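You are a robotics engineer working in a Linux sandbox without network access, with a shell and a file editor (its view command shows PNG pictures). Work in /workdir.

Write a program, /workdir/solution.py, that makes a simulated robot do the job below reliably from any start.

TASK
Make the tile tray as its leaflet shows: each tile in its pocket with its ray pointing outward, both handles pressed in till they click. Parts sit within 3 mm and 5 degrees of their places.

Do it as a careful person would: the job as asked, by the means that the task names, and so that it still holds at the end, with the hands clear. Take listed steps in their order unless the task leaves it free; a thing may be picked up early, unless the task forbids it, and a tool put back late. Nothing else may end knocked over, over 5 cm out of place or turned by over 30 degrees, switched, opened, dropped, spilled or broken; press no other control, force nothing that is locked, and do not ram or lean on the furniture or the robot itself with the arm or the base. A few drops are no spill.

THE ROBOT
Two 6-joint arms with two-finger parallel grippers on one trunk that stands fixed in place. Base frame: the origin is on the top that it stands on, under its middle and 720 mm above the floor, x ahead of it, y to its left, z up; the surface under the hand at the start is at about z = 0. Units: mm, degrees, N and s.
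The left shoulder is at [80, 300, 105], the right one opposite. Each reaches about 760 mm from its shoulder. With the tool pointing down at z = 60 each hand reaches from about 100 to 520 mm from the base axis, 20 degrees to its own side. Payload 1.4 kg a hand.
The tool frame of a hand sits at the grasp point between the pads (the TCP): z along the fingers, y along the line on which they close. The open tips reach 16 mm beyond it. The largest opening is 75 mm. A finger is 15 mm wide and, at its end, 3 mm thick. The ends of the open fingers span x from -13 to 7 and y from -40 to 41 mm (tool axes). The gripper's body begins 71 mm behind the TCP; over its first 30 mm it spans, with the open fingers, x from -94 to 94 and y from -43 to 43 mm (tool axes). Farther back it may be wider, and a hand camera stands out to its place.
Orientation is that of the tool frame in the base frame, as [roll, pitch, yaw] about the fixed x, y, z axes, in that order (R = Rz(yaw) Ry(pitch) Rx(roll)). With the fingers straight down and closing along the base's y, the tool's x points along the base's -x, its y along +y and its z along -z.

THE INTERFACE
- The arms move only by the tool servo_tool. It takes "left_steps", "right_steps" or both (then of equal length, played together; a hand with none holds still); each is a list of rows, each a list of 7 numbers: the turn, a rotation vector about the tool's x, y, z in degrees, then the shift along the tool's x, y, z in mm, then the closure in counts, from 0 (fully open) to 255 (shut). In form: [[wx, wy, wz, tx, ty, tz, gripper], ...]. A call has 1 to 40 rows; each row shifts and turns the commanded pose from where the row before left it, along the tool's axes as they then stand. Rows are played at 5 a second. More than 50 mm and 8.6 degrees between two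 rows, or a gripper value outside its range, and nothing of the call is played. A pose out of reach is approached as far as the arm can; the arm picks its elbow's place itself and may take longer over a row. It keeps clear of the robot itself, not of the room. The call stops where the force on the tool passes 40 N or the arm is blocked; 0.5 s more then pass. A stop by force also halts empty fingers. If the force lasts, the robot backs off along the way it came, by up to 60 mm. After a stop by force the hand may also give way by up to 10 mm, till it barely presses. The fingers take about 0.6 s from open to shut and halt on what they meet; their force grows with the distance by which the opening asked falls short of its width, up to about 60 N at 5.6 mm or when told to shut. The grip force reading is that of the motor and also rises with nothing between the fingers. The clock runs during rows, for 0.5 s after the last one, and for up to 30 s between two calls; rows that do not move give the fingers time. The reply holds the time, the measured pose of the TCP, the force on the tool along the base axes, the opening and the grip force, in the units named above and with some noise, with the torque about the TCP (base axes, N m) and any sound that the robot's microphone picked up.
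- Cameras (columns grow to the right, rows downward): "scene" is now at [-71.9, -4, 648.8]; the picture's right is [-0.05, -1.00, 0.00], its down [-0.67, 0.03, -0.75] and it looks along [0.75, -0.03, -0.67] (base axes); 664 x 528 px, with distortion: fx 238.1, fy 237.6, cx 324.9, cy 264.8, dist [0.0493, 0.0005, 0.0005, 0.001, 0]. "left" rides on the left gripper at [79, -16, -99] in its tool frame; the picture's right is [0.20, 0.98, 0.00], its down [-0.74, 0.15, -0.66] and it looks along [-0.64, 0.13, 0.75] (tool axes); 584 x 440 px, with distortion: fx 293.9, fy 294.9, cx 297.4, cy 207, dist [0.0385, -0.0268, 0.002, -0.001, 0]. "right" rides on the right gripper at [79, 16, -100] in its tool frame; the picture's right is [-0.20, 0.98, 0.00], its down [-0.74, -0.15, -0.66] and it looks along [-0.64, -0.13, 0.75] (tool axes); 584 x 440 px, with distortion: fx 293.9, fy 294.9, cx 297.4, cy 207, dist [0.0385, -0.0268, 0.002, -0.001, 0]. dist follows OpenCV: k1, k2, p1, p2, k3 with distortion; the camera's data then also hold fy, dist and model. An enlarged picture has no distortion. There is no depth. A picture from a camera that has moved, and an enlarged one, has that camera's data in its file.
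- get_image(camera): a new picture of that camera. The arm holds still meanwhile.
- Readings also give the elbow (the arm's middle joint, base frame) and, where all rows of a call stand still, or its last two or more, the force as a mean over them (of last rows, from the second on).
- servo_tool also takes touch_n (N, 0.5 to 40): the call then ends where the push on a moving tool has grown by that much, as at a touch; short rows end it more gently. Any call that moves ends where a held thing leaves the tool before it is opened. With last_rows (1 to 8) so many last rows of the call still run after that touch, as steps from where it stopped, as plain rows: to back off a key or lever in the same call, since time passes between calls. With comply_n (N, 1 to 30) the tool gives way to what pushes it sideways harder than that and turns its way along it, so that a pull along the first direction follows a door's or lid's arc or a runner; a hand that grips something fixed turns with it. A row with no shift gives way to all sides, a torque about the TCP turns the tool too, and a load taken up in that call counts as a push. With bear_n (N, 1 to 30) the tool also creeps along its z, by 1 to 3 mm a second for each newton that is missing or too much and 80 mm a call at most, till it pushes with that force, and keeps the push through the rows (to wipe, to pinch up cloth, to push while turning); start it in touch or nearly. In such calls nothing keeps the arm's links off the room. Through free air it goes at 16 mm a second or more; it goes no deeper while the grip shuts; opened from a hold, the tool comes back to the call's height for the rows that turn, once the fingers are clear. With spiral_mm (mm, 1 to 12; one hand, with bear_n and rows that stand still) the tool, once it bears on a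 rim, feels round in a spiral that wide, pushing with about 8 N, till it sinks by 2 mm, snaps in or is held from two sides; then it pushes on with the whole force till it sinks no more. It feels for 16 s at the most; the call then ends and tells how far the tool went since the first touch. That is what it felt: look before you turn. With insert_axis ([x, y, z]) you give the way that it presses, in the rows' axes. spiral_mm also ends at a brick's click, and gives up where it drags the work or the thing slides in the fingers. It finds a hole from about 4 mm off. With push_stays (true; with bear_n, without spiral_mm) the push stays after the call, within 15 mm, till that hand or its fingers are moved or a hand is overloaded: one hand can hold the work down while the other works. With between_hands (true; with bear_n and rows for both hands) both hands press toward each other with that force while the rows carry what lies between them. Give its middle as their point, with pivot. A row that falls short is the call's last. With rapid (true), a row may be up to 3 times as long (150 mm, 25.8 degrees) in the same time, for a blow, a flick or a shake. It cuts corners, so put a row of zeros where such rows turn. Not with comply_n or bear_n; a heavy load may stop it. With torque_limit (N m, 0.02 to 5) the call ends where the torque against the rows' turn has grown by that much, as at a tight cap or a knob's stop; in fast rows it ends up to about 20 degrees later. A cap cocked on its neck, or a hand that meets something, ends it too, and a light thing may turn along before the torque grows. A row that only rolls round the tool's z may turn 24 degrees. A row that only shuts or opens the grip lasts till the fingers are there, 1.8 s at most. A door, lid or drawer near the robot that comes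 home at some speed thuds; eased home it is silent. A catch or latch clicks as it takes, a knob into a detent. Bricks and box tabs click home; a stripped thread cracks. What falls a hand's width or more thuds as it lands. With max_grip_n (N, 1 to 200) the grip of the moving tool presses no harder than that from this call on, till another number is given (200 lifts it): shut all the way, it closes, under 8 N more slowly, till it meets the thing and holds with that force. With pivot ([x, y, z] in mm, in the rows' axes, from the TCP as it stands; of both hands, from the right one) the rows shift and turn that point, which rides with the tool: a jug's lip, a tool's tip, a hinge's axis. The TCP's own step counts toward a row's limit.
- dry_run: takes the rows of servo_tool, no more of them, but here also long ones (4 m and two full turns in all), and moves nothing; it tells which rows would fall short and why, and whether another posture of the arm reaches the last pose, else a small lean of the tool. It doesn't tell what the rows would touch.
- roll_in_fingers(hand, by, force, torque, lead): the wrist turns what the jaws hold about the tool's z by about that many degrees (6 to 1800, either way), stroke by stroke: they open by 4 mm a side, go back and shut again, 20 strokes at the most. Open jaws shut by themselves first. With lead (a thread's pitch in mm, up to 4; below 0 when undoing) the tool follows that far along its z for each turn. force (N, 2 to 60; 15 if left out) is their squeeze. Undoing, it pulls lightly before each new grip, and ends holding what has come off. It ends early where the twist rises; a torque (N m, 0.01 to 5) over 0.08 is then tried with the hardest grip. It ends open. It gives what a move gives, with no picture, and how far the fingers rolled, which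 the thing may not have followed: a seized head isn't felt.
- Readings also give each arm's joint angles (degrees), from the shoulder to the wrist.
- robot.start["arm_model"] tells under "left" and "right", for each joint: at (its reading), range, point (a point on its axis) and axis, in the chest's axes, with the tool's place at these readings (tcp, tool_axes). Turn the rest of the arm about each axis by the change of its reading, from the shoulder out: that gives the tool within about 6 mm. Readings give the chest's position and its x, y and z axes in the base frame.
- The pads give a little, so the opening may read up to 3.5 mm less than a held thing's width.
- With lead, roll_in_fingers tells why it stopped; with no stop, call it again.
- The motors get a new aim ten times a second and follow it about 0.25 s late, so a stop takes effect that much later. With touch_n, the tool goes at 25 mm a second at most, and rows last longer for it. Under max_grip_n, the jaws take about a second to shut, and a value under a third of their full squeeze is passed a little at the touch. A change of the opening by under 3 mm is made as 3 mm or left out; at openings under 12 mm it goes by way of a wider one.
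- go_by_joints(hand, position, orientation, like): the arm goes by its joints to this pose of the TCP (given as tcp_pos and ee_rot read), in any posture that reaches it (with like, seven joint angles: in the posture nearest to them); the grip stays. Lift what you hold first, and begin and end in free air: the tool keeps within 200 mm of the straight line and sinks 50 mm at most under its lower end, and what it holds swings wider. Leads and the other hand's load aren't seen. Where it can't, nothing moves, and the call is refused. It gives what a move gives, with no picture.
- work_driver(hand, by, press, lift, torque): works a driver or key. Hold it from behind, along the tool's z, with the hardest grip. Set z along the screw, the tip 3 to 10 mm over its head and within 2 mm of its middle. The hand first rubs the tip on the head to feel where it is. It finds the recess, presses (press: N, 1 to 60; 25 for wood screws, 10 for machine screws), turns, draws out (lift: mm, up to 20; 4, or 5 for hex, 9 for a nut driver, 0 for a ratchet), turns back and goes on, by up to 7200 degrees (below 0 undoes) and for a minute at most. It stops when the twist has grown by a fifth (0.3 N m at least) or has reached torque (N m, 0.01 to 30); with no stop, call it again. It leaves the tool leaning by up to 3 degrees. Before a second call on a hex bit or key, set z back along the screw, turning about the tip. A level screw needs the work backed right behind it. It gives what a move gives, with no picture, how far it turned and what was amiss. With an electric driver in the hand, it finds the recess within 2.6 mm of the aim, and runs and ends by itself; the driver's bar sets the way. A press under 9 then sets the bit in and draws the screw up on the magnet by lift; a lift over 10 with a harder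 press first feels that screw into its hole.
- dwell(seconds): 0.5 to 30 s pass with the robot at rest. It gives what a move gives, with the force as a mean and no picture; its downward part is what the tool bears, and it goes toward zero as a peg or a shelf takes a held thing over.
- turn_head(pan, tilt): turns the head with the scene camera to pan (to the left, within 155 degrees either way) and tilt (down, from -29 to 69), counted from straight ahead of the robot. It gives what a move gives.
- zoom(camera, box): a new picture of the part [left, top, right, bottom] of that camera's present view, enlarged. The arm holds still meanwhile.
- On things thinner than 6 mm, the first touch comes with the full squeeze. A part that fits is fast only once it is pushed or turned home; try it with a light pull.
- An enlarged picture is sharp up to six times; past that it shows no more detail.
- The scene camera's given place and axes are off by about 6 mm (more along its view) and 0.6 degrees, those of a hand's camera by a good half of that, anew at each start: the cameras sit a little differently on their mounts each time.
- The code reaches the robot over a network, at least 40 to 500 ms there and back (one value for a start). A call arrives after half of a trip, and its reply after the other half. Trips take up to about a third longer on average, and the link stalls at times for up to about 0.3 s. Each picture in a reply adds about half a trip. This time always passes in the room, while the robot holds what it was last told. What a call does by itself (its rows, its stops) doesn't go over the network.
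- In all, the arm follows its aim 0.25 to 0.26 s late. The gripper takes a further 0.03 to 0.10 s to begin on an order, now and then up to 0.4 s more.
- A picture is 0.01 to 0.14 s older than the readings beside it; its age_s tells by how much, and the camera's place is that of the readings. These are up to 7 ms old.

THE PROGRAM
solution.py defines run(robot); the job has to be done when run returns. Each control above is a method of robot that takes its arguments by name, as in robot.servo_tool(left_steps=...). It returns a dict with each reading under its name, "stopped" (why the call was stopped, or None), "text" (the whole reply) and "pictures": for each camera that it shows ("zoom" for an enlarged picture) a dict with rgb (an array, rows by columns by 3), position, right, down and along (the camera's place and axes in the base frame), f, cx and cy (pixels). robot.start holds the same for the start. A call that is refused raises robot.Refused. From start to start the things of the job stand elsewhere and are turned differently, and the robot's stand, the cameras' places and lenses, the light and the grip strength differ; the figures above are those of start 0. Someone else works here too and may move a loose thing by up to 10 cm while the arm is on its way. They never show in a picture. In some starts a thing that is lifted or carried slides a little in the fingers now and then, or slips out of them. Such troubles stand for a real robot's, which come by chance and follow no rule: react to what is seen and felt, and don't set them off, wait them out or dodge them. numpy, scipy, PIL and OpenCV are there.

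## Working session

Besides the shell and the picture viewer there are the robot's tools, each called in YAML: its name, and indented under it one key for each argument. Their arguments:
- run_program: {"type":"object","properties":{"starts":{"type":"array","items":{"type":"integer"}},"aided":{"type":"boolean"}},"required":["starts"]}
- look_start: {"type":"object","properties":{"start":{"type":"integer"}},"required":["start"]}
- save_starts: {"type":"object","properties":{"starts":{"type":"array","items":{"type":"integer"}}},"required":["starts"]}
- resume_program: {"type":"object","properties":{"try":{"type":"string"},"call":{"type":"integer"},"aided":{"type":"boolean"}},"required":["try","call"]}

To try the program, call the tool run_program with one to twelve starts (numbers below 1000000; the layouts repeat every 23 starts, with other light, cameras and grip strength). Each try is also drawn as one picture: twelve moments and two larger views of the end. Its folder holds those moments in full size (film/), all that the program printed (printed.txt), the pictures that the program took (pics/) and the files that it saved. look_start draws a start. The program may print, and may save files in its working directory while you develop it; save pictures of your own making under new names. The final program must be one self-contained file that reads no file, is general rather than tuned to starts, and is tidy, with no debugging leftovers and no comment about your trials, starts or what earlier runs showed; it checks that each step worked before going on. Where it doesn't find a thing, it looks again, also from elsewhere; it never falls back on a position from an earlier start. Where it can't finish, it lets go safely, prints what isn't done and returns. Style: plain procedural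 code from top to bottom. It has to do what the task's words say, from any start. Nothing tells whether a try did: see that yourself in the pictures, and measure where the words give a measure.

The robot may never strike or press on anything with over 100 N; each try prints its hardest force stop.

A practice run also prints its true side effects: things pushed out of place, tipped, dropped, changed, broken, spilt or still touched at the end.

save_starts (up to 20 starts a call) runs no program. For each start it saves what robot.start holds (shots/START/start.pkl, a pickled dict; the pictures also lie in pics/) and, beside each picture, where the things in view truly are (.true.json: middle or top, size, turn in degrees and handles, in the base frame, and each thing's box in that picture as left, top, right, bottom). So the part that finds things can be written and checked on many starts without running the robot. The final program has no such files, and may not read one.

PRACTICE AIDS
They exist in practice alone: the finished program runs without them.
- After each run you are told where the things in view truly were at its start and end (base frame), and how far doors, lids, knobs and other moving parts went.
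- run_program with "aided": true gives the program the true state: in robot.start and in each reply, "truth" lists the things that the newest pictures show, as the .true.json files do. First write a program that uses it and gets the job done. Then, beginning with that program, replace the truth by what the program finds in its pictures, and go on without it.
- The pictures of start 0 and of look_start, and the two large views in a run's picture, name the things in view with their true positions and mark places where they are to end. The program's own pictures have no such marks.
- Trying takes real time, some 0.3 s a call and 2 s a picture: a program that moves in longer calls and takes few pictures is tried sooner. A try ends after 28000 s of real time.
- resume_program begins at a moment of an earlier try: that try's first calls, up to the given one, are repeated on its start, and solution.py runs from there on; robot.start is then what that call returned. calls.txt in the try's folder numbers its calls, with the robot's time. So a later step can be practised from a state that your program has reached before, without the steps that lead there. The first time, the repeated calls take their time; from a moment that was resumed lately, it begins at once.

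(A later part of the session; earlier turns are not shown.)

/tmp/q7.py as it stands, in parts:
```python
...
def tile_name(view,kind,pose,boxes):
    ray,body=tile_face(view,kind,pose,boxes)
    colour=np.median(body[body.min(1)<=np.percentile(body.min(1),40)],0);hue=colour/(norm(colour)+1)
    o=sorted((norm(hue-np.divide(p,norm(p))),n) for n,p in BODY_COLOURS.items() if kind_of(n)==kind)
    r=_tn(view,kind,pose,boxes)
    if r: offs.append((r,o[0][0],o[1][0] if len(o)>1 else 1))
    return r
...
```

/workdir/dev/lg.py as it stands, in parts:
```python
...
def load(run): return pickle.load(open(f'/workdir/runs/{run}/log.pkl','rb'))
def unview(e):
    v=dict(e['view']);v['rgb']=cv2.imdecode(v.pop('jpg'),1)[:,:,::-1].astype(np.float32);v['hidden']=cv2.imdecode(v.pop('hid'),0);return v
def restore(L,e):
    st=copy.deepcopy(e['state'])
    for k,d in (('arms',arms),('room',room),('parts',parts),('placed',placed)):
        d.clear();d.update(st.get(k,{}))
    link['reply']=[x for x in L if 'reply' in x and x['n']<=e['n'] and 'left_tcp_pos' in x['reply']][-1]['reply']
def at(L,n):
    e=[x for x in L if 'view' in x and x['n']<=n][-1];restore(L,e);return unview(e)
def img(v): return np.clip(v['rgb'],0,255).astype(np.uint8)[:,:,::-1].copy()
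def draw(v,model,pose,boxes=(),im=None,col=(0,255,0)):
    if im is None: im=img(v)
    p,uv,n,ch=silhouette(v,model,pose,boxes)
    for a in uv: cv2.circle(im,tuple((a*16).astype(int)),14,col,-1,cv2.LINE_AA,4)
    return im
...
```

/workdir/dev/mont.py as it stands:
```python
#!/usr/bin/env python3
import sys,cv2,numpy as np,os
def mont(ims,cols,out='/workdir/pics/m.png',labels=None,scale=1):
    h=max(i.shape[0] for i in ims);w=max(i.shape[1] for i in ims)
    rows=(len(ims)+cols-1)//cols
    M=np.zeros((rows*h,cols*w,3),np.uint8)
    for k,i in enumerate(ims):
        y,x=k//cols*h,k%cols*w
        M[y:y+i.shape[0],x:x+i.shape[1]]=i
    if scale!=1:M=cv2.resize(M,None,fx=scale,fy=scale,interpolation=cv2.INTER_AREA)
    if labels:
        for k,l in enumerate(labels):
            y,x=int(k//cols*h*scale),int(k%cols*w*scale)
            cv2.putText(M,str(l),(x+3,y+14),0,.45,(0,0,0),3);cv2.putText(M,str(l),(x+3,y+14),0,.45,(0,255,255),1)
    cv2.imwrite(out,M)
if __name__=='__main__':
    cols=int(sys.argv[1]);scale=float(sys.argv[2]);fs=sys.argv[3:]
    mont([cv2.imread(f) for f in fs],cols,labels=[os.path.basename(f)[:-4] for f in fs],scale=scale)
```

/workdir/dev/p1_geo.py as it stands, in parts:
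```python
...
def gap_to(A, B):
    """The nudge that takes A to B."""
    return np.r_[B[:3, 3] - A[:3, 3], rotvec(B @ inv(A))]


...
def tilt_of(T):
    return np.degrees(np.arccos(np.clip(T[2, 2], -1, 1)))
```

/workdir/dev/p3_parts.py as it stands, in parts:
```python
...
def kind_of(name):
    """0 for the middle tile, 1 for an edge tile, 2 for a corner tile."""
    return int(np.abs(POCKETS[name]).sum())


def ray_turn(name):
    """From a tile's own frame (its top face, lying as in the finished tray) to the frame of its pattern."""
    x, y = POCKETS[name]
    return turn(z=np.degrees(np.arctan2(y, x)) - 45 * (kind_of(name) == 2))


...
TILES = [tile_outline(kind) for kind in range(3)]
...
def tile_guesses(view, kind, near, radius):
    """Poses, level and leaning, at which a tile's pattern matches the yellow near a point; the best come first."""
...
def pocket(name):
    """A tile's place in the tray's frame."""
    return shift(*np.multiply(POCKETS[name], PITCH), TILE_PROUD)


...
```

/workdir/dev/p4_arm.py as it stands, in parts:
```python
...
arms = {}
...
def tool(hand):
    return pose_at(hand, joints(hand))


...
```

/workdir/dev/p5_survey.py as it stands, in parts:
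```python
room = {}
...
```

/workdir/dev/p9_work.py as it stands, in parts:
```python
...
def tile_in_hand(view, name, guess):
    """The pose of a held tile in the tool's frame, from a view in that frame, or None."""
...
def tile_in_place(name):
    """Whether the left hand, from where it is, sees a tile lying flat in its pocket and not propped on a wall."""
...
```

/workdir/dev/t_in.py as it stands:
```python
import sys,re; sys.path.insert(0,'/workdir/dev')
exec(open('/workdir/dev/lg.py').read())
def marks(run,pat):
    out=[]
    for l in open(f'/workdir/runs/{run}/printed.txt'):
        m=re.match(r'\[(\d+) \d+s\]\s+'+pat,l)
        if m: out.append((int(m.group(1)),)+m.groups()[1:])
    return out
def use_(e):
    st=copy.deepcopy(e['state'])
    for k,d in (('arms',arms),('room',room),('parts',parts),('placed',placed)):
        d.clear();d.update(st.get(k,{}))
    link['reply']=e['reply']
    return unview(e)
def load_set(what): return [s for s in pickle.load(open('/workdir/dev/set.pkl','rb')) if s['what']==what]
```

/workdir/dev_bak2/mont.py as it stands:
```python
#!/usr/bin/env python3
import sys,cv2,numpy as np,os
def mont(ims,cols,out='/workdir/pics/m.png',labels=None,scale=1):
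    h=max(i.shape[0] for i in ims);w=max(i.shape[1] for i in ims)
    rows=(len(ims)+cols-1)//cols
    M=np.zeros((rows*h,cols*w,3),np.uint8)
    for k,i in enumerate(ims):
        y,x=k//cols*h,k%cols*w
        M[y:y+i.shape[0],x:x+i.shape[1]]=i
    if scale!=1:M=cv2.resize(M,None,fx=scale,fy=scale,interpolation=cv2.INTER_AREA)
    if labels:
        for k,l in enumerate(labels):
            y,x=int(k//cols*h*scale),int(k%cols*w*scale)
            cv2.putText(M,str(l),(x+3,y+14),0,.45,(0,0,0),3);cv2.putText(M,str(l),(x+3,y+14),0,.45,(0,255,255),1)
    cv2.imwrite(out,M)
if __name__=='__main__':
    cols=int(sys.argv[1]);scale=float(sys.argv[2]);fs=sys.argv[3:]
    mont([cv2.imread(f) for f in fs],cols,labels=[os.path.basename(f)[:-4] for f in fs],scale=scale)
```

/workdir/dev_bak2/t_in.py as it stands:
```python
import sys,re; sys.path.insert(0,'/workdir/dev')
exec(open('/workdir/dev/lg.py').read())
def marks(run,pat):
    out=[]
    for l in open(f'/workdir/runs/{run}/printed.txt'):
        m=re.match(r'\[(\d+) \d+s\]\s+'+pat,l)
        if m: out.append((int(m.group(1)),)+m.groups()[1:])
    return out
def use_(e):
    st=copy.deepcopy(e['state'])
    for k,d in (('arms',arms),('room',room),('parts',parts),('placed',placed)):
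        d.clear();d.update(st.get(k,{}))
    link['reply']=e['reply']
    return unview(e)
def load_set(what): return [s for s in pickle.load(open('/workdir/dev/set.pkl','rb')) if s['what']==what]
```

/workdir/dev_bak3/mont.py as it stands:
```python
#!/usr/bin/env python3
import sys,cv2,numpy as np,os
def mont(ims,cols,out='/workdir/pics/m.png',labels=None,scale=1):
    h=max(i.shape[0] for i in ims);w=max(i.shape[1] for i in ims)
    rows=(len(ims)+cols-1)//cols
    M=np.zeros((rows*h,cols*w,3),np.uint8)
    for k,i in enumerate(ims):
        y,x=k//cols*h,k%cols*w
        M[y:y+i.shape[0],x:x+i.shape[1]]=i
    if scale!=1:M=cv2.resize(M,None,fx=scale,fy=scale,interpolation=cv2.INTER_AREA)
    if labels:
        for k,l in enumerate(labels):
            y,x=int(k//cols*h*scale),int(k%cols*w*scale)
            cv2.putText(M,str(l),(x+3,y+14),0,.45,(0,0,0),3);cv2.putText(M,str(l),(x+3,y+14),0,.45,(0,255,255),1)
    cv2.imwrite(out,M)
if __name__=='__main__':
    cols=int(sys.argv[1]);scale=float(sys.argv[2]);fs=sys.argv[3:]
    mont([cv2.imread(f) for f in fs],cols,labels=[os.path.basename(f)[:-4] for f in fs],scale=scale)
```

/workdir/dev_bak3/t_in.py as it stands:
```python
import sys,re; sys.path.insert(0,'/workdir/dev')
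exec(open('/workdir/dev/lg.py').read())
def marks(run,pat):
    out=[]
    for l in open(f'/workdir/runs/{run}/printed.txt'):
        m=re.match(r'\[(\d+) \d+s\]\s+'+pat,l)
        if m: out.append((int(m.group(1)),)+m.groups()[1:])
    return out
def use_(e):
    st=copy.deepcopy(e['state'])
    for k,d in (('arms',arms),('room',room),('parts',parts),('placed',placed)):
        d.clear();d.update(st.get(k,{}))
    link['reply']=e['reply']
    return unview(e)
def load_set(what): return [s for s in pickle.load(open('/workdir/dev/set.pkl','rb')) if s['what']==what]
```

```bash
cd /workdir; for s in 24 25 26 27 28 30 32 34 46 52 54 56; do echo "== $s"; grep -v "^ *$" runs/022_start$s/printed.txt | grep -E "FAIL|UNLOAD|STOP|NOT IN|SEARCH|out of reach|ot in place|False|None|REFUSED|PRESS|TRAY|failed|low tray|finished|Stopped|Trace|thud" | cut -c1-150; done
```

```text
== 24
[366 594s]   examine left red None
[366 594s] TAKE FAILED red 75.0
[481 744s] PRESS True [-1.4  0.4 -0.2  0.2  0.  -0.4] [2.4, -0.4, 13.2] [([311.0, 245.0, 36.0], -91.0, 0), ([485.0, 46.0, 16.0], -25.0, 90)]
[574 891s] PRESS True [-0.6  0.3 -0.1 -0.7 -0.7 -0.4] [1.2, 0.3, 17.5] [([311.0, 245.0, 36.0], -91.0, 0), ([310.0, 49.0, 36.0], 90.0, 0)]
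The tray is finished.
== 25
[182 323s]   examine left green None
[182 323s] TAKE FAILED green 74.9
[186 332s]   examine right green None
[186 332s] SEARCH green [219.9 -45.   10. ]
[201 373s] ON TRAY False
[203 389s] SEARCH done True
[246 472s]   travel failed left
[246 472s] TAKE FAILED pink 74.9
[537 932s] PRESS True [-0.1  0.8  0.2 -0.2 -0.8 -0.3] [1.2, -0.5, 21.0] [([470.0, 230.0, 33.0], 0.0, 0), ([311.0, 245.0, 36.0], -91.0, 0)]
[579 998s] PRESS True [-0.8  0.3  0.2 -1.  -0.8 -0.1] [2.3, -1.0, 15.2] [([311.0, 49.0, 36.0], -90.0, 0), ([311.0, 245.0, 36.0], -91.0, 0)]
The tray is finished.
== 26
[458 703s] PRESS True [-1.   1.  -0.5  0.2 -0.1  0.2] [1.6, -1.1, 16.7] [([261.0, 295.0, 36.0], -91.0, 0), ([422.0, 185.0, 16.0], -80.0, 90)]
[526 806s] PRESS True [ 0.4  0.5  0.1 -0.1  0.2 -0.2] [0.4, -0.4, 14.5] [([261.0, 295.0, 36.0], -91.0, 0), ([261.0, 99.0, 36.0], -90.0, 0)]
The tray is finished.
== 27
[467 685s] PRESS True [-0.5 -0.2  0.   0.2  0.  -0.5] [2.5, 0.2, 14.9] [([451.0, 191.0, 23.0], -124.0, 90), ([309.0, 345.0, 36.0], -90.0, 0)]
[483 710s]   move_in failed [ 0.1 -0.3  4.9 -0.2 -0.1 -0.2]
[484 711s] TAKE FAILED second handle 39.7
[553 816s] PRESS True [ 0.1 -0.6  0.  -0.6 -1.5  0. ] [0.8, -0.5, 18.2] [([310.0, 149.0, 36.0], -89.0, 0), ([309.0, 345.0, 36.0], -90.0, 0)]
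The tray is finished.
== 28
[464 663s] PRESS True [-0.7  0.8  1.  -0.2  0.2  0.1] [1.2, -0.4, 15.4] [([426.0, 139.0, 16.0], 174.0, 90), ([310.0, 244.0, 36.0], -90.0, 0)]
[535 767s] PRESS True [-0.4 -0.2  0.3 -1.1 -0.8 -0.3] [1.0, 0.8, 17.4] [([310.0, 48.0, 36.0], -90.0, 0), ([310.0, 244.0, 36.0], -90.0, 0)]
The tray is finished.
== 30
[226 355s]   line_up False
[236 376s] FOLLOW TRAY [308. 250.  24.] [310.0, 247.0, 17.0]
[236 376s] UNLOAD left green 47.0
[583 903s] PRESS True [-0.5 -0.6  0.   0.4 -0.2 -0.3] [3.0, 0.8, 15.4] [([429.0, 203.0, 16.0], 176.0, 90), ([311.0, 346.0, 36.0], -90.0, 0)]
[662 1023s] PRESS True [ 0.  -0.5  0.5 -0.2 -0.5  0. ] [1.8, -0.5, 14.3] [([311.0, 150.0, 36.0], -90.0, 0), ([311.0, 346.0, 36.0], -90.0, 0)]
The tray is finished.
== 32
[140 235s] NOT IN PLACE blue (1.79, array([ 0.1, -0.1,  0.2, -0.4,  0.2,  0. ])) truth (array([3. , 0. , 2.6]), -1.0, 6)
[145 240s] NOT IN PLACE blue (1.88, array([ 0. , -0. , -0.2,  0. , -0.6,  0.1])) truth (array([3. , 0. , 2.6]), -1.0, 6)
[530 833s]   low tray share 0.56
[530 833s]   low tray share 0.56
[612 946s]   low tray share 0.55
[630 966s] PRESS True [-0.8  0.2 -0.2  0.3 -0.5 -0.4] [1.8, 0.6, 18.8] [([452.0, 189.0, 16.0], -155.0, 90), ([311.0, 245.0, 36.0], -90.0, 0)]
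[737 1137s] PRESS True [-0.5 -0.4  0.8 -0.4 -1.  -0.2] [1.6, -0.3, 15.9] [([311.0, 49.0, 36.0], 90.0, 0), ([311.0, 245.0, 36.0], -90.0, 0)]
The tray is finished.
== 34
[130 211s]   examine left orange None
[130 211s] TAKE FAILED orange 74.9
[133 213s]   examine left orange None
[133 213s] SEARCH orange [222.2  17.3  10.1]
[135 217s] SEARCH done True
[215 322s] plan pink [ 457.6 -107.8   14.1] yaw 83 tilt 0 None
[218 326s] plan pink [ 458.  -110.2   14.2] yaw 83 tilt 0 None
[367 550s]   examine right white None
[367 550s] SEARCH white [ 466.7 -112.3   20.5]
[379 573s] SEARCH done True
[515 762s]   low tray share 0.59
[520 767s]   low tray share 0.58
[529 777s] PRESS True [-0.3 -0.1  0.2  0.6 -0.4 -0.5] [0.8, 0.3, 21.2] [([311.0, 346.0, 36.0], -90.0, 0), ([429.0, 41.0, 6.0], 68.0, 90)]
[593 877s] PRESS True [-0.3 -0.5  0.5 -0.4 -0.7 -0.6] [0.9, 0.2, 18.1] [([311.0, 346.0, 36.0], -90.0, 0), ([310.0, 150.0, 36.0], -90.0, 0)]
The tray is finished.
== 46
[220 368s] STOPPED stopped in row 5 (left hand): the held thing left the tool; the commanded pose is now the measured one
[501 780s] PRESS True [-0.3 -0.3  0.1 -0.1 -0.3 -0.4] [0.2, -0.5, 18.4] [([310.0, 245.0, 36.0], -90.0, 0), ([395.0, -163.0, 21.0], 96.0, 180)]
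[584 904s] PRESS True [ 0.1  0.4  0.5 -1.4 -1.2 -0.3] [-0.2, 0.3, 19.6] [([310.0, 245.0, 36.0], -90.0, 0), ([311.0, 49.0, 36.0], -90.0, 0)]
The tray is finished.
== 52
[24 50s] TEXT left hand out of reach, approached as far as the arm can: row 16 (row 16: the arm would meet the robot's body; short by 1.0 mm and 6.0 d
[27 53s]   travel failed left
[258 405s] STOPPED stopped in row 6 (left hand): the held thing left the tool; the commanded pose is now the measured one
[260 407s] LIFT FAILED 0.0
[260 407s] UNLOAD left purple 0.0
[287 437s] SEARCH white [0. 0. 0.]
[297 456s] SEARCH done True
[311 490s] STOPPED stopped in row 6 (left hand): the held thing left the tool; the commanded pose is now the measured one
[313 492s] LIFT FAILED 0.0
[313 492s] UNLOAD left white 0.0
[481 724s] PRESS True [-0.5  0.3  0.1  0.2 -0.3  0. ] [1.8, 0.2, 19.8] [([415.0, 317.0, 16.0], 87.0, 90), ([261.0, 395.0, 36.0], -90.0, 0)]
[552 839s] PRESS True [-0.3 -0.5  0.4 -0.1 -0.5 -0.1] [1.9, 0.7, 16.8] [([261.0, 199.0, 36.0], -90.0, 0), ([261.0, 395.0, 36.0], -90.0, 0)]
[559 849s] NOT IN PLACE red (1.88, array([-0.1,  0.1,  0.6, -2.9, -0.1, -0.1])) truth (array([ 0. ,  0. , -0.4]), 0.0, 0)
[564 852s] NOT IN PLACE white (1.8, array([-1. , -0.2,  3. , -3.8, -0.6, -0.8])) truth (array([-1. ,  0. , -0.4]), 0.0, 0)
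[575 862s]   low tray share 0.58
[592 872s] NOT IN PLACE red (1.87, array([-0. ,  0.1,  0.5, -2.8, -0.4, -0. ])) truth (array([ 0. ,  0. , -0.4]), 0.0, 0)
[595 882s] TAKE FAILED red 75.0
[600 888s] NOT IN PLACE red (1.86, array([-0.1,  0.1,  0.6, -2.9, -0.4, -0.1])) truth (array([ 0. ,  0. , -0.4]), 0.0, 0)
[603 896s] TAKE FAILED red 75.0
The tray is finished.
== 54
[155 310s]   examine left green None
[155 310s] TAKE FAILED green 74.9
[293 554s] LIFT FAILED 38.6
[293 554s] UNLOAD right purple 38.6
[304 572s] STOPPED stopped in row 5 (right hand): the held thing left the tool; the commanded pose is now the measured one
[306 574s] LIFT FAILED 0.0
[306 574s] UNLOAD right purple 0.0
[516 915s] PRESS True [-0.3  0.2  0.5  0.4 -0.5 -0.3] [0.1, -0.3, 10.2] [([401.0, 50.0, 6.0], 129.0, 90), ([309.0, 345.0, 36.0], -91.0, 0)]
[549 978s] STOPPED stopped in row 6 (right hand): the held thing left the tool; the commanded pose is now the measured one
[551 980s] LIFT FAILED 0.0
[551 980s] UNLOAD right second handle 0.0
[605 1074s] PRESS True [ 0.2  0.4 -0.1 -0.4 -0.8 -0.6] [0.3, -0.6, 16.9] [([310.0, 149.0, 36.0], -90.0, 0), ([310.0, 345.0, 36.0], -91.0, 0)]
The tray is finished.
== 56
[72 124s]   examine left blue None
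[72 124s] TAKE FAILED blue 75.0
[471 694s] PRESS True [-0.4  0.   0.   0.4 -0.5 -0.1] [2.0, -0.7, 11.4] [([460.0, 239.0, 16.0], 38.0, 90), ([310.0, 294.0, 36.0], -90.0, 0)]
[544 802s] PRESS True [-0.6 -0.7  0.2 -0.7 -0.2 -0.3] [1.0, -0.1, 14.7] [([311.0, 98.0, 36.0], -90.0, 0), ([310.0, 294.0, 36.0], -90.0, 0)]
[571 826s]   low tray share 0.58
[574 828s]   low tray share 0.6
The tray is finished.
```

```bash
cd /workdir; p(){ grep -v "^ *$" runs/022_start$1/printed.txt | awk -F'[][ ]' -v a=$2 -v b=$3 '$2>=a && $2<=b' | cut -c1-230; echo; }; p 32 110 165; p 30 200 240; p 34 205 232; p 34 360 385; p 25 236 250; p 52 550 612
```

```text
[119 205s]   measure [-2.2 -1.9 -0.3  0.1 -0.1 -0.3] slid [-0.   0.2  0.2 -0.3  0.  -0.1] off [-1.5 -0.3  8.   0.1  0.3  0.1] true [-1.  -1.   8.6]
[129 222s]   measure [-2.2 -1.7 -0.3  0.1 -0.1 -0.3] slid [-0.4 -0.1 -0.1 -0.2 -0.1 -0. ] off [-1.1  0.7  9.   0.2 -0.   0.1] true [-1.   0.   9.6]
[134 229s]   measure [-2.4 -1.7 -0.4  0.1 -0.1 -0.3] slid [ 0.2  0.  -0.1 -0.1  0.1 -0.1] off [-0.3 -0.2  7.1  0.1  0.3  0.2] true [ 0.  -1.   7.6]
[134 229s]   line_up True
[135 230s]   let go; lag [ 0.9 -0.4  2.4 -0.1 -0.1 -0.1]
[140 235s] NOT IN PLACE blue (1.79, array([ 0.1, -0.1,  0.2, -0.4,  0.2,  0. ])) truth (array([3. , 0. , 2.6]), -1.0, 6)
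[143 240s]   examine left blue [-2.7 -0.7  0.5  1.   0.7]
[145 240s] NOT IN PLACE blue (1.88, array([ 0. , -0. , -0.2,  0. , -0.6,  0.1])) truth (array([3. , 0. , 2.6]), -1.0, 6)
[145 240s] plan blue [360.7 149.3  32.5] yaw -0 tilt 7 ('left', 'fit', 1.0, 70, array([9.5, 0. , 9.5]), 7)
[148 246s]   examine left blue [-1.8  0.1 -0.   1.2  1. ]
[155 259s]   grip True 47.2 [-0.1 -0.6 -1.   0.2  0.1 -0.3]
[159 263s]   measure [-2.7  0.5  0.1 -0.1  0.1  0.2] slid [ 0.8  0.1 -0.6  0.3  0.  -0.9] off [-0.4  0.6 26.8 -0.3 -0.4  0.8] true [ 0.   0.  26.6]
[163 267s]   measure [-3.5 -0.3 -0.1  0.   0.  -0.1] slid [ 0.  -0.1 -0.   0.1 -0.1 -0. ] off [ 0.5  0.9  7.7 -0.2 -0.3  0.2] true [1.  1.  7.6]

[203 327s]   measure [-0.8  0.8 -0.1  0.1 -0.  -0.2] slid [-0.   0.2  0.1 -0.2 -4.2  0.3] off [ 0.1 -0.2  8.2 -4.2 -0.2 -0.3] true [0.  0.  7.6]
[209 335s]   measure [-1.   1.  -0.2  0.  -0.  -0.3] slid [-0.  -0.2  0.1  0.1  4.5 -0.3] off [-0.4 -0.5  8.9  4.7 -0.2  0.4] true [-1.   0.   8.6]
[212 338s]   measure [-0.8  1.   0.   0.1 -0.1 -0.2] slid [ 0.1  0.2 -0.1 -0.2 -4.6  0.3] off [-0.2  0.   8.2 -4.4  0.  -0.2] true [-1.   1.   7.6]
[215 340s]   measure [-0.9  1.   0.1  0.  -0.  -0.3] slid [ 0.  -0.2  0.   0.2  4.5 -0.3] off [-0.4 -0.6  9.1  4.3  0.   0.2] true [-1.   0.   8.6]
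[220 346s]   measure [-0.8  0.9 -0.1  0.1 -0.1 -0.2] slid [-0.2  0.2  0.1 -0.2 -4.3  0.4] off [-0.  -0.   8.2 -4.4 -0.2 -0.4] true [0.  1.  8.6]
[225 353s]   measure [-0.9  1.  -0.1  0.  -0.  -0.2] slid [-0.5 -0.   0.8  0.2  3.2 -0.3] off [ 0.9 -1.8  7.2  3.2  0.2  0.4] true [ 0.  -1.   7.6]
[226 355s]   line_up False
[236 376s] FOLLOW TRAY [308. 250.  24.] [310.0, 247.0, 17.0]
[236 376s] UNLOAD left green 47.0

[206 313s]   measure [-0.9  0.5 -0.  -0.  -0.  -0.2] slid [0.2 0.4 0.1 0.  0.2 0. ] off [-0.  -0.8  7.6  0.1  0.3  0.2] true [ 0.  -1.   7.6]
[206 313s]   line_up True
[207 314s]   let go; lag [-0.2 -0.   2.5  0.1  0.  -0. ]
[212 319s] IN PLACE green (1.81, array([-0. ,  0.1,  0.1, -0.5,  0.2, -0.1])) truth (array([ 0. ,  0. , -0.4]), 0.0, 0)
[215 322s]   examine right pink [-3.4  0.2 -5.9 -0.   0.1]
[215 322s] plan pink [ 457.6 -107.8   14.1] yaw 83 tilt 0 None
[218 326s]   examine right pink [-3.  -2.2 -5.8 -0.3  0.1]
[218 326s] plan pink [ 458.  -110.2   14.2] yaw 83 tilt 0 None
[221 331s]   examine right pink [-5.2 -1.7 -1.1  0.   0.1]
[221 331s] plan pink [ 455.8 -109.7   18.9] yaw 83 tilt 0 ('right', 'set aside', 8.6, 70, array([ 0. , 16.3, 10.5]), 10)
[224 338s]   examine right pink [-5.8 -3.7 -1.7  0.   0. ]
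[229 348s]   grip True 46.9 [-1.2  1.8 -1.5 -0.3 -0.2 -0.2]

[363 545s] IN PLACE purple (1.89, array([-0.1, -0. ,  0.3, -0. ,  0.6, -0.1])) truth (array([ 0. , -1. , -0.4]), 0.0, 0)
[367 550s]   examine right white None
[367 550s] SEARCH white [ 466.7 -112.3   20.5]
[379 573s] SEARCH done True
[383 587s]   examine left white [ 1.3  2.3  2.3 -0.6  0.2]
[383 587s] plan white [472.3 534.3  20.3] yaw -96 tilt 0 ('left', 'fit', 2.7, 70, array([-0. , -1.3, 10.5]), 10)

[237 448s] IN PLACE green (1.76, array([-0. , -0. , -0. , -0.4,  0.2, -0.1])) truth (array([ 0. , -1. , -0.4]), 0.0, 0)
[241 456s]   examine right pink [-6.3 -1.3 -1.7  0.6  0.1]
[241 456s] plan pink [ 265.7 -199.3   19.8] yaw 6 tilt 0 ('left', 'fit', 5.3, 70, array([ 0. , 12.1, 10.9]), 20)
[244 469s] RESTATE left
[246 472s]   travel failed left
[246 472s] TAKE FAILED pink 74.9

[551 838s] TEXT heard: snap
[552 839s] PRESS True [-0.3 -0.5  0.4 -0.1 -0.5 -0.1] [1.9, 0.7, 16.8] [([261.0, 199.0, 36.0], -90.0, 0), ([261.0, 395.0, 36.0], -90.0, 0)]
[552 839s]   let go; lag [ 0.2  0.4  0.5 -0.  -0.1  0.1]
[559 849s] NOT IN PLACE red (1.88, array([-0.1,  0.1,  0.6, -2.9, -0.1, -0.1])) truth (array([ 0. ,  0. , -0.4]), 0.0, 0)
[561 849s] IN PLACE orange (1.84, array([-0.3, -0.5,  1.5, -0.1,  0.9,  0.1])) truth (array([-1. ,  1. , -0.4]), 0.0, 0)
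[564 852s] NOT IN PLACE white (1.8, array([-1. , -0.2,  3. , -3.8, -0.6, -0.8])) truth (array([-1. ,  0. , -0.4]), 0.0, 0)
[567 855s] IN PLACE pink (1.83, array([-0.7,  0.1,  1.3, -0.2, -0.1, -0.1])) truth (array([ 1. ,  0. , -0.4]), 0.0, 0)
[570 857s] IN PLACE yellow (1.87, array([-0.4, -0.2,  0.9, -0.1,  0.6, -0. ])) truth (array([ 0. , -1. , -0.4]), -180.0, 0)
[573 859s] IN PLACE green (1.93, array([-0.3, -0.2,  0.6,  0.3,  0.4,  0.1])) truth (array([ 1. , -1. , -0.4]), 0.0, 0)
[575 862s]   low tray share 0.58
[576 862s] IN PLACE purple (1.86, array([-0.9,  0.2,  0.9, -1.4, -1.3, -0.4])) truth (array([-1. , -1. , -0.4]), 0.0, 0)
[579 864s] IN PLACE blue (1.91, array([-0.2, -0.1,  0.5, -0.1, -0.1,  0. ])) truth (array([ 0. ,  1. , -0.4]), 0.0, 0)
[582 866s] IN PLACE teal (1.9, array([ 0.6,  0.3, -1.5,  1.1, -0.5,  0.4])) truth (array([ 1. ,  0. , -0.4]), 0.0, 0)
[585 868s]   examine left white [-1.  -1.2  1.8  1.1  4.5]
[587 868s] IN PLACE white (1.85, array([-0.7,  0.1,  1.7, -3.3, -1.8, -0.8])) truth (array([-1. ,  0. , -0.4]), 0.0, 0)
[590 872s]   examine left red [-2.9  0.9  3.3 -0.   2.7]
[592 872s] NOT IN PLACE red (1.87, array([-0. ,  0.1,  0.5, -2.8, -0.4, -0. ])) truth (array([ 0. ,  0. , -0.4]), 0.0, 0)
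[592 872s] plan red [192.1 245.6  32.3] yaw -0 tilt 3 ('left', 'fit', 13.5, 54, array([0. , 1.5, 9.5]), 3)
[595 882s]   examine left red [ 0.4 -2.   1.3 -0.9  1.6]
[595 882s] TAKE FAILED red 75.0
[598 888s]   examine left red [-3.3  0.3  3.4 -0.1  2.3]
[600 888s] NOT IN PLACE red (1.86, array([-0.1,  0.1,  0.6, -2.9, -0.4, -0.1])) truth (array([ 0. ,  0. , -0.4]), 0.0, 0)
[600 888s] plan red [191.7 245.1  32.4] yaw -0 tilt 2 ('left', 'fit', 13.4, 54, array([ 0. ,  1.3, 10.5]), 8)
[603 896s]   examine left red [-0.1  1.3  2.6 -0.8  1.3]
[603 896s] TAKE FAILED red 75.0
[606 901s]   examine left red [-1.  -0.2  1.9  0.1  0.7]
[608 901s] IN PLACE red (1.95, array([-0.8, -0.5,  1.3,  0.5, -0.6,  0.1])) truth (array([ 0. ,  0. , -0.4]), 0.0, 0)
[612 917s] end; cpu 83
```

View /workdir/runs/022_start52/film.png

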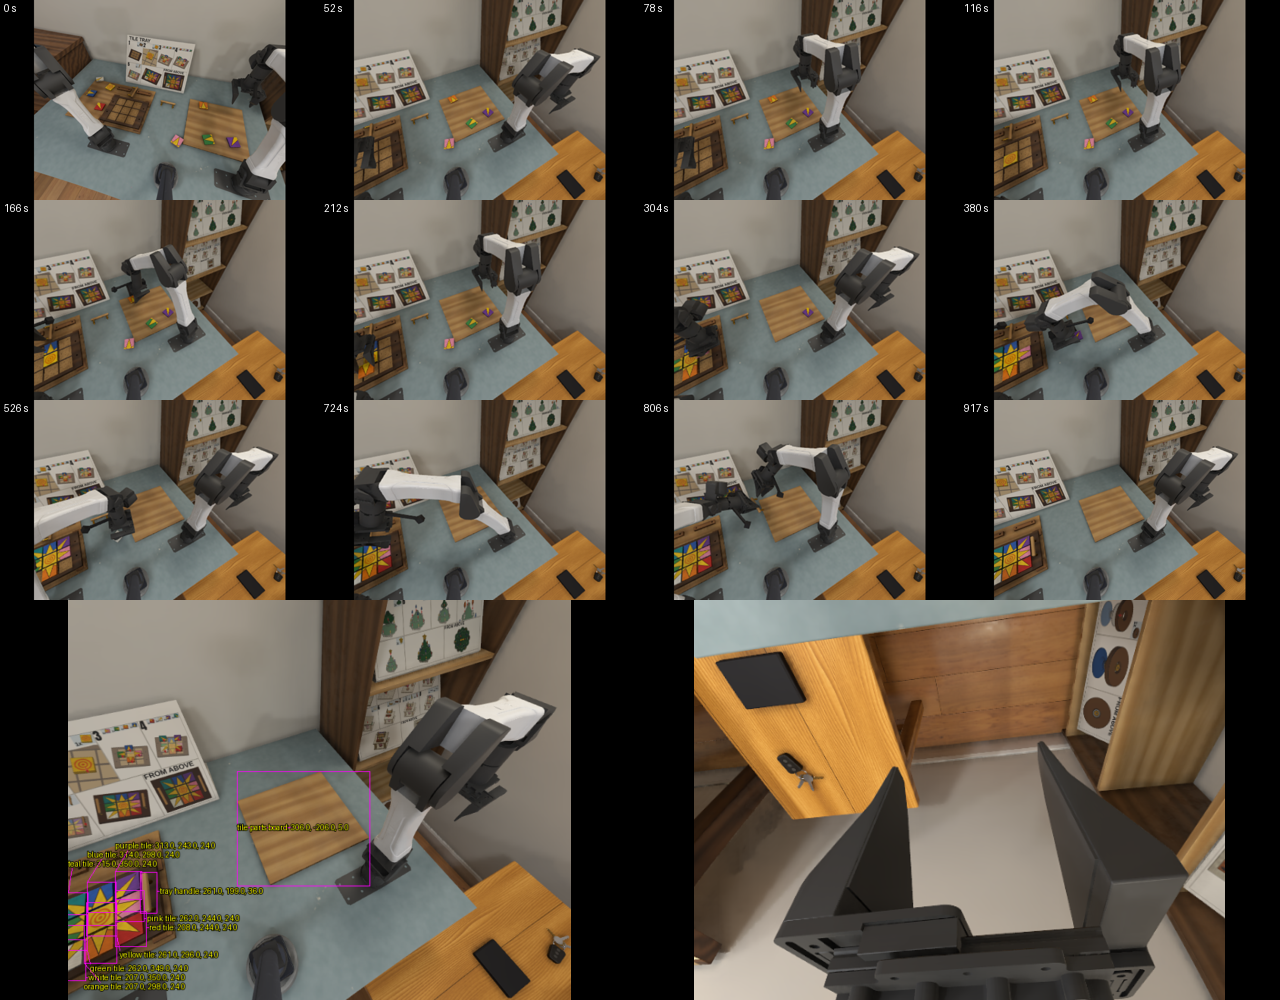

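```bash
cd /workdir/dev; cat > /tmp/r1.py <<'E'
exec(open('/workdir/dev/t_in.py').read())
fs=[]
def save(im,n): cv2.imwrite(f'/tmp/{n}.png',im);fs.append(f'/tmp/{n}.png')
L=load('022_start52')
_ft=fit_tile;last=[]
def fit_tile(*a):
    r=_ft(*a);last.append((a,r));return r
_look=look
for n,name in ((559,'red'),(564,'white'),(608,'red')):
    a=at(L,n-1);b=at(L,n);vs=[a,b];look=lambda *x:vs.pop(0)
    r=tile_in_place(name);(args,(q,pose))=last[-1]
    print(n,name,r,q,gap_to(room['tray']@pocket(name)@ray_turn(name),pose),gap_to(room['tray']@pocket(name)@ray_turn(name),last[-2][1][1]))
    save(draw(args[0],TILES[kind_of(name)],pose,args[4]),f'c{n}')
L=load('022_start30')
for n in (202,208,211):
    v=at(L,n);name,ih=arms['left']['holds'];v=dict(v,pose=inv(tool('left'))@v['pose'])
    p=tile_in_hand(v,name,ih);print(n,last[-1][1][0],gap_to(ih,p),[ (t['centre'],t['tilt']) for x in L if x['n']==n and 'reply' in x for t in x['reply']['truth'] if 'green' in t['name']],tilt_of(tool('left')@p))
    save(draw(v,TILES[1],p@ray_turn(name)),f'd{n}')
L=load('022_start34');prev=None
for e in L:
    if 'view' in e and 'white' in e['state']['parts']:
        p=e['state']['parts']['white'][:3,3]
        if prev is not None and norm(p-prev[0])>30:
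            print('white jumps after view',prev[1]['n'],prev[0],p);v=unview(prev[1]);restore(L,prev[1]);save(img(v),f"w{prev[1]['n']}")
            if prev[1]['n']<360:
                for kind in range(3):
                    q,pose=fit_tile(v,kind,tile_guesses(v,kind,p,18),(6,6,5,8,8,10));print(kind,q,q and tile_name(v,kind,pose,()))
        prev=p,e
import os;os.system('python3 /workdir/dev/mont.py 3 0.8 '+' '.join(fs))
E
python3 /tmp/r1.py
```

```text
559 red False 1.8393255696833333 [-1.21  0.07  3.62  3.32 -0.1   0.46] [-1.14 -0.08  3.    5.97  0.01  0.51]
564 white False 1.7721621592597812 [-1.3  -1.08  3.79 -3.86  0.14 -0.44] [-0.25 -0.62  0.06  0.01  0.01  0.14]
608 red True 1.934374863974897 [-1.08 -0.44  1.14  0.78 -0.29  0.01] [-0.43  0.09 -0.    0.06 -0.04 -0.21]
202 1.7386244460822176 [ 0.16  0.1  -0.27 -0.06  0.   -0.11] [([310.0, 300.0, 32.0], 1)] 0.2077754376339109
208 1.7420395471003078 [-0.03 -0.19  0.05  0.08  4.1  -0.26] [([309.0, 300.0, 33.0], 3)] 4.285547274746
211 1.746755719277556 [ 0.22  0.16 -0.28  0.07 -0.13 -0.05] [([309.0, 301.0, 32.0], 1)] 0.1631378375686274
white jumps after view 126 [472.18 533.66  20.76] [ 416.87 -224.46   14.76]
0 0.0 0.0
1 1.2202304683445884 orange
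2 1.3146247941476625 white
white jumps after view 132 [ 416.87 -224.46   14.76] [ 466.73 -112.32   20.54]
0 0.0 0.0
1 0.0 0.0
2 0.0 0.0
white jumps after view 367 [ 466.73 -112.32   20.54] [466.93 530.65  20.63]
white jumps after view 386 [472.3  534.31  20.25] [257.44 306.35  34.1 ]
```

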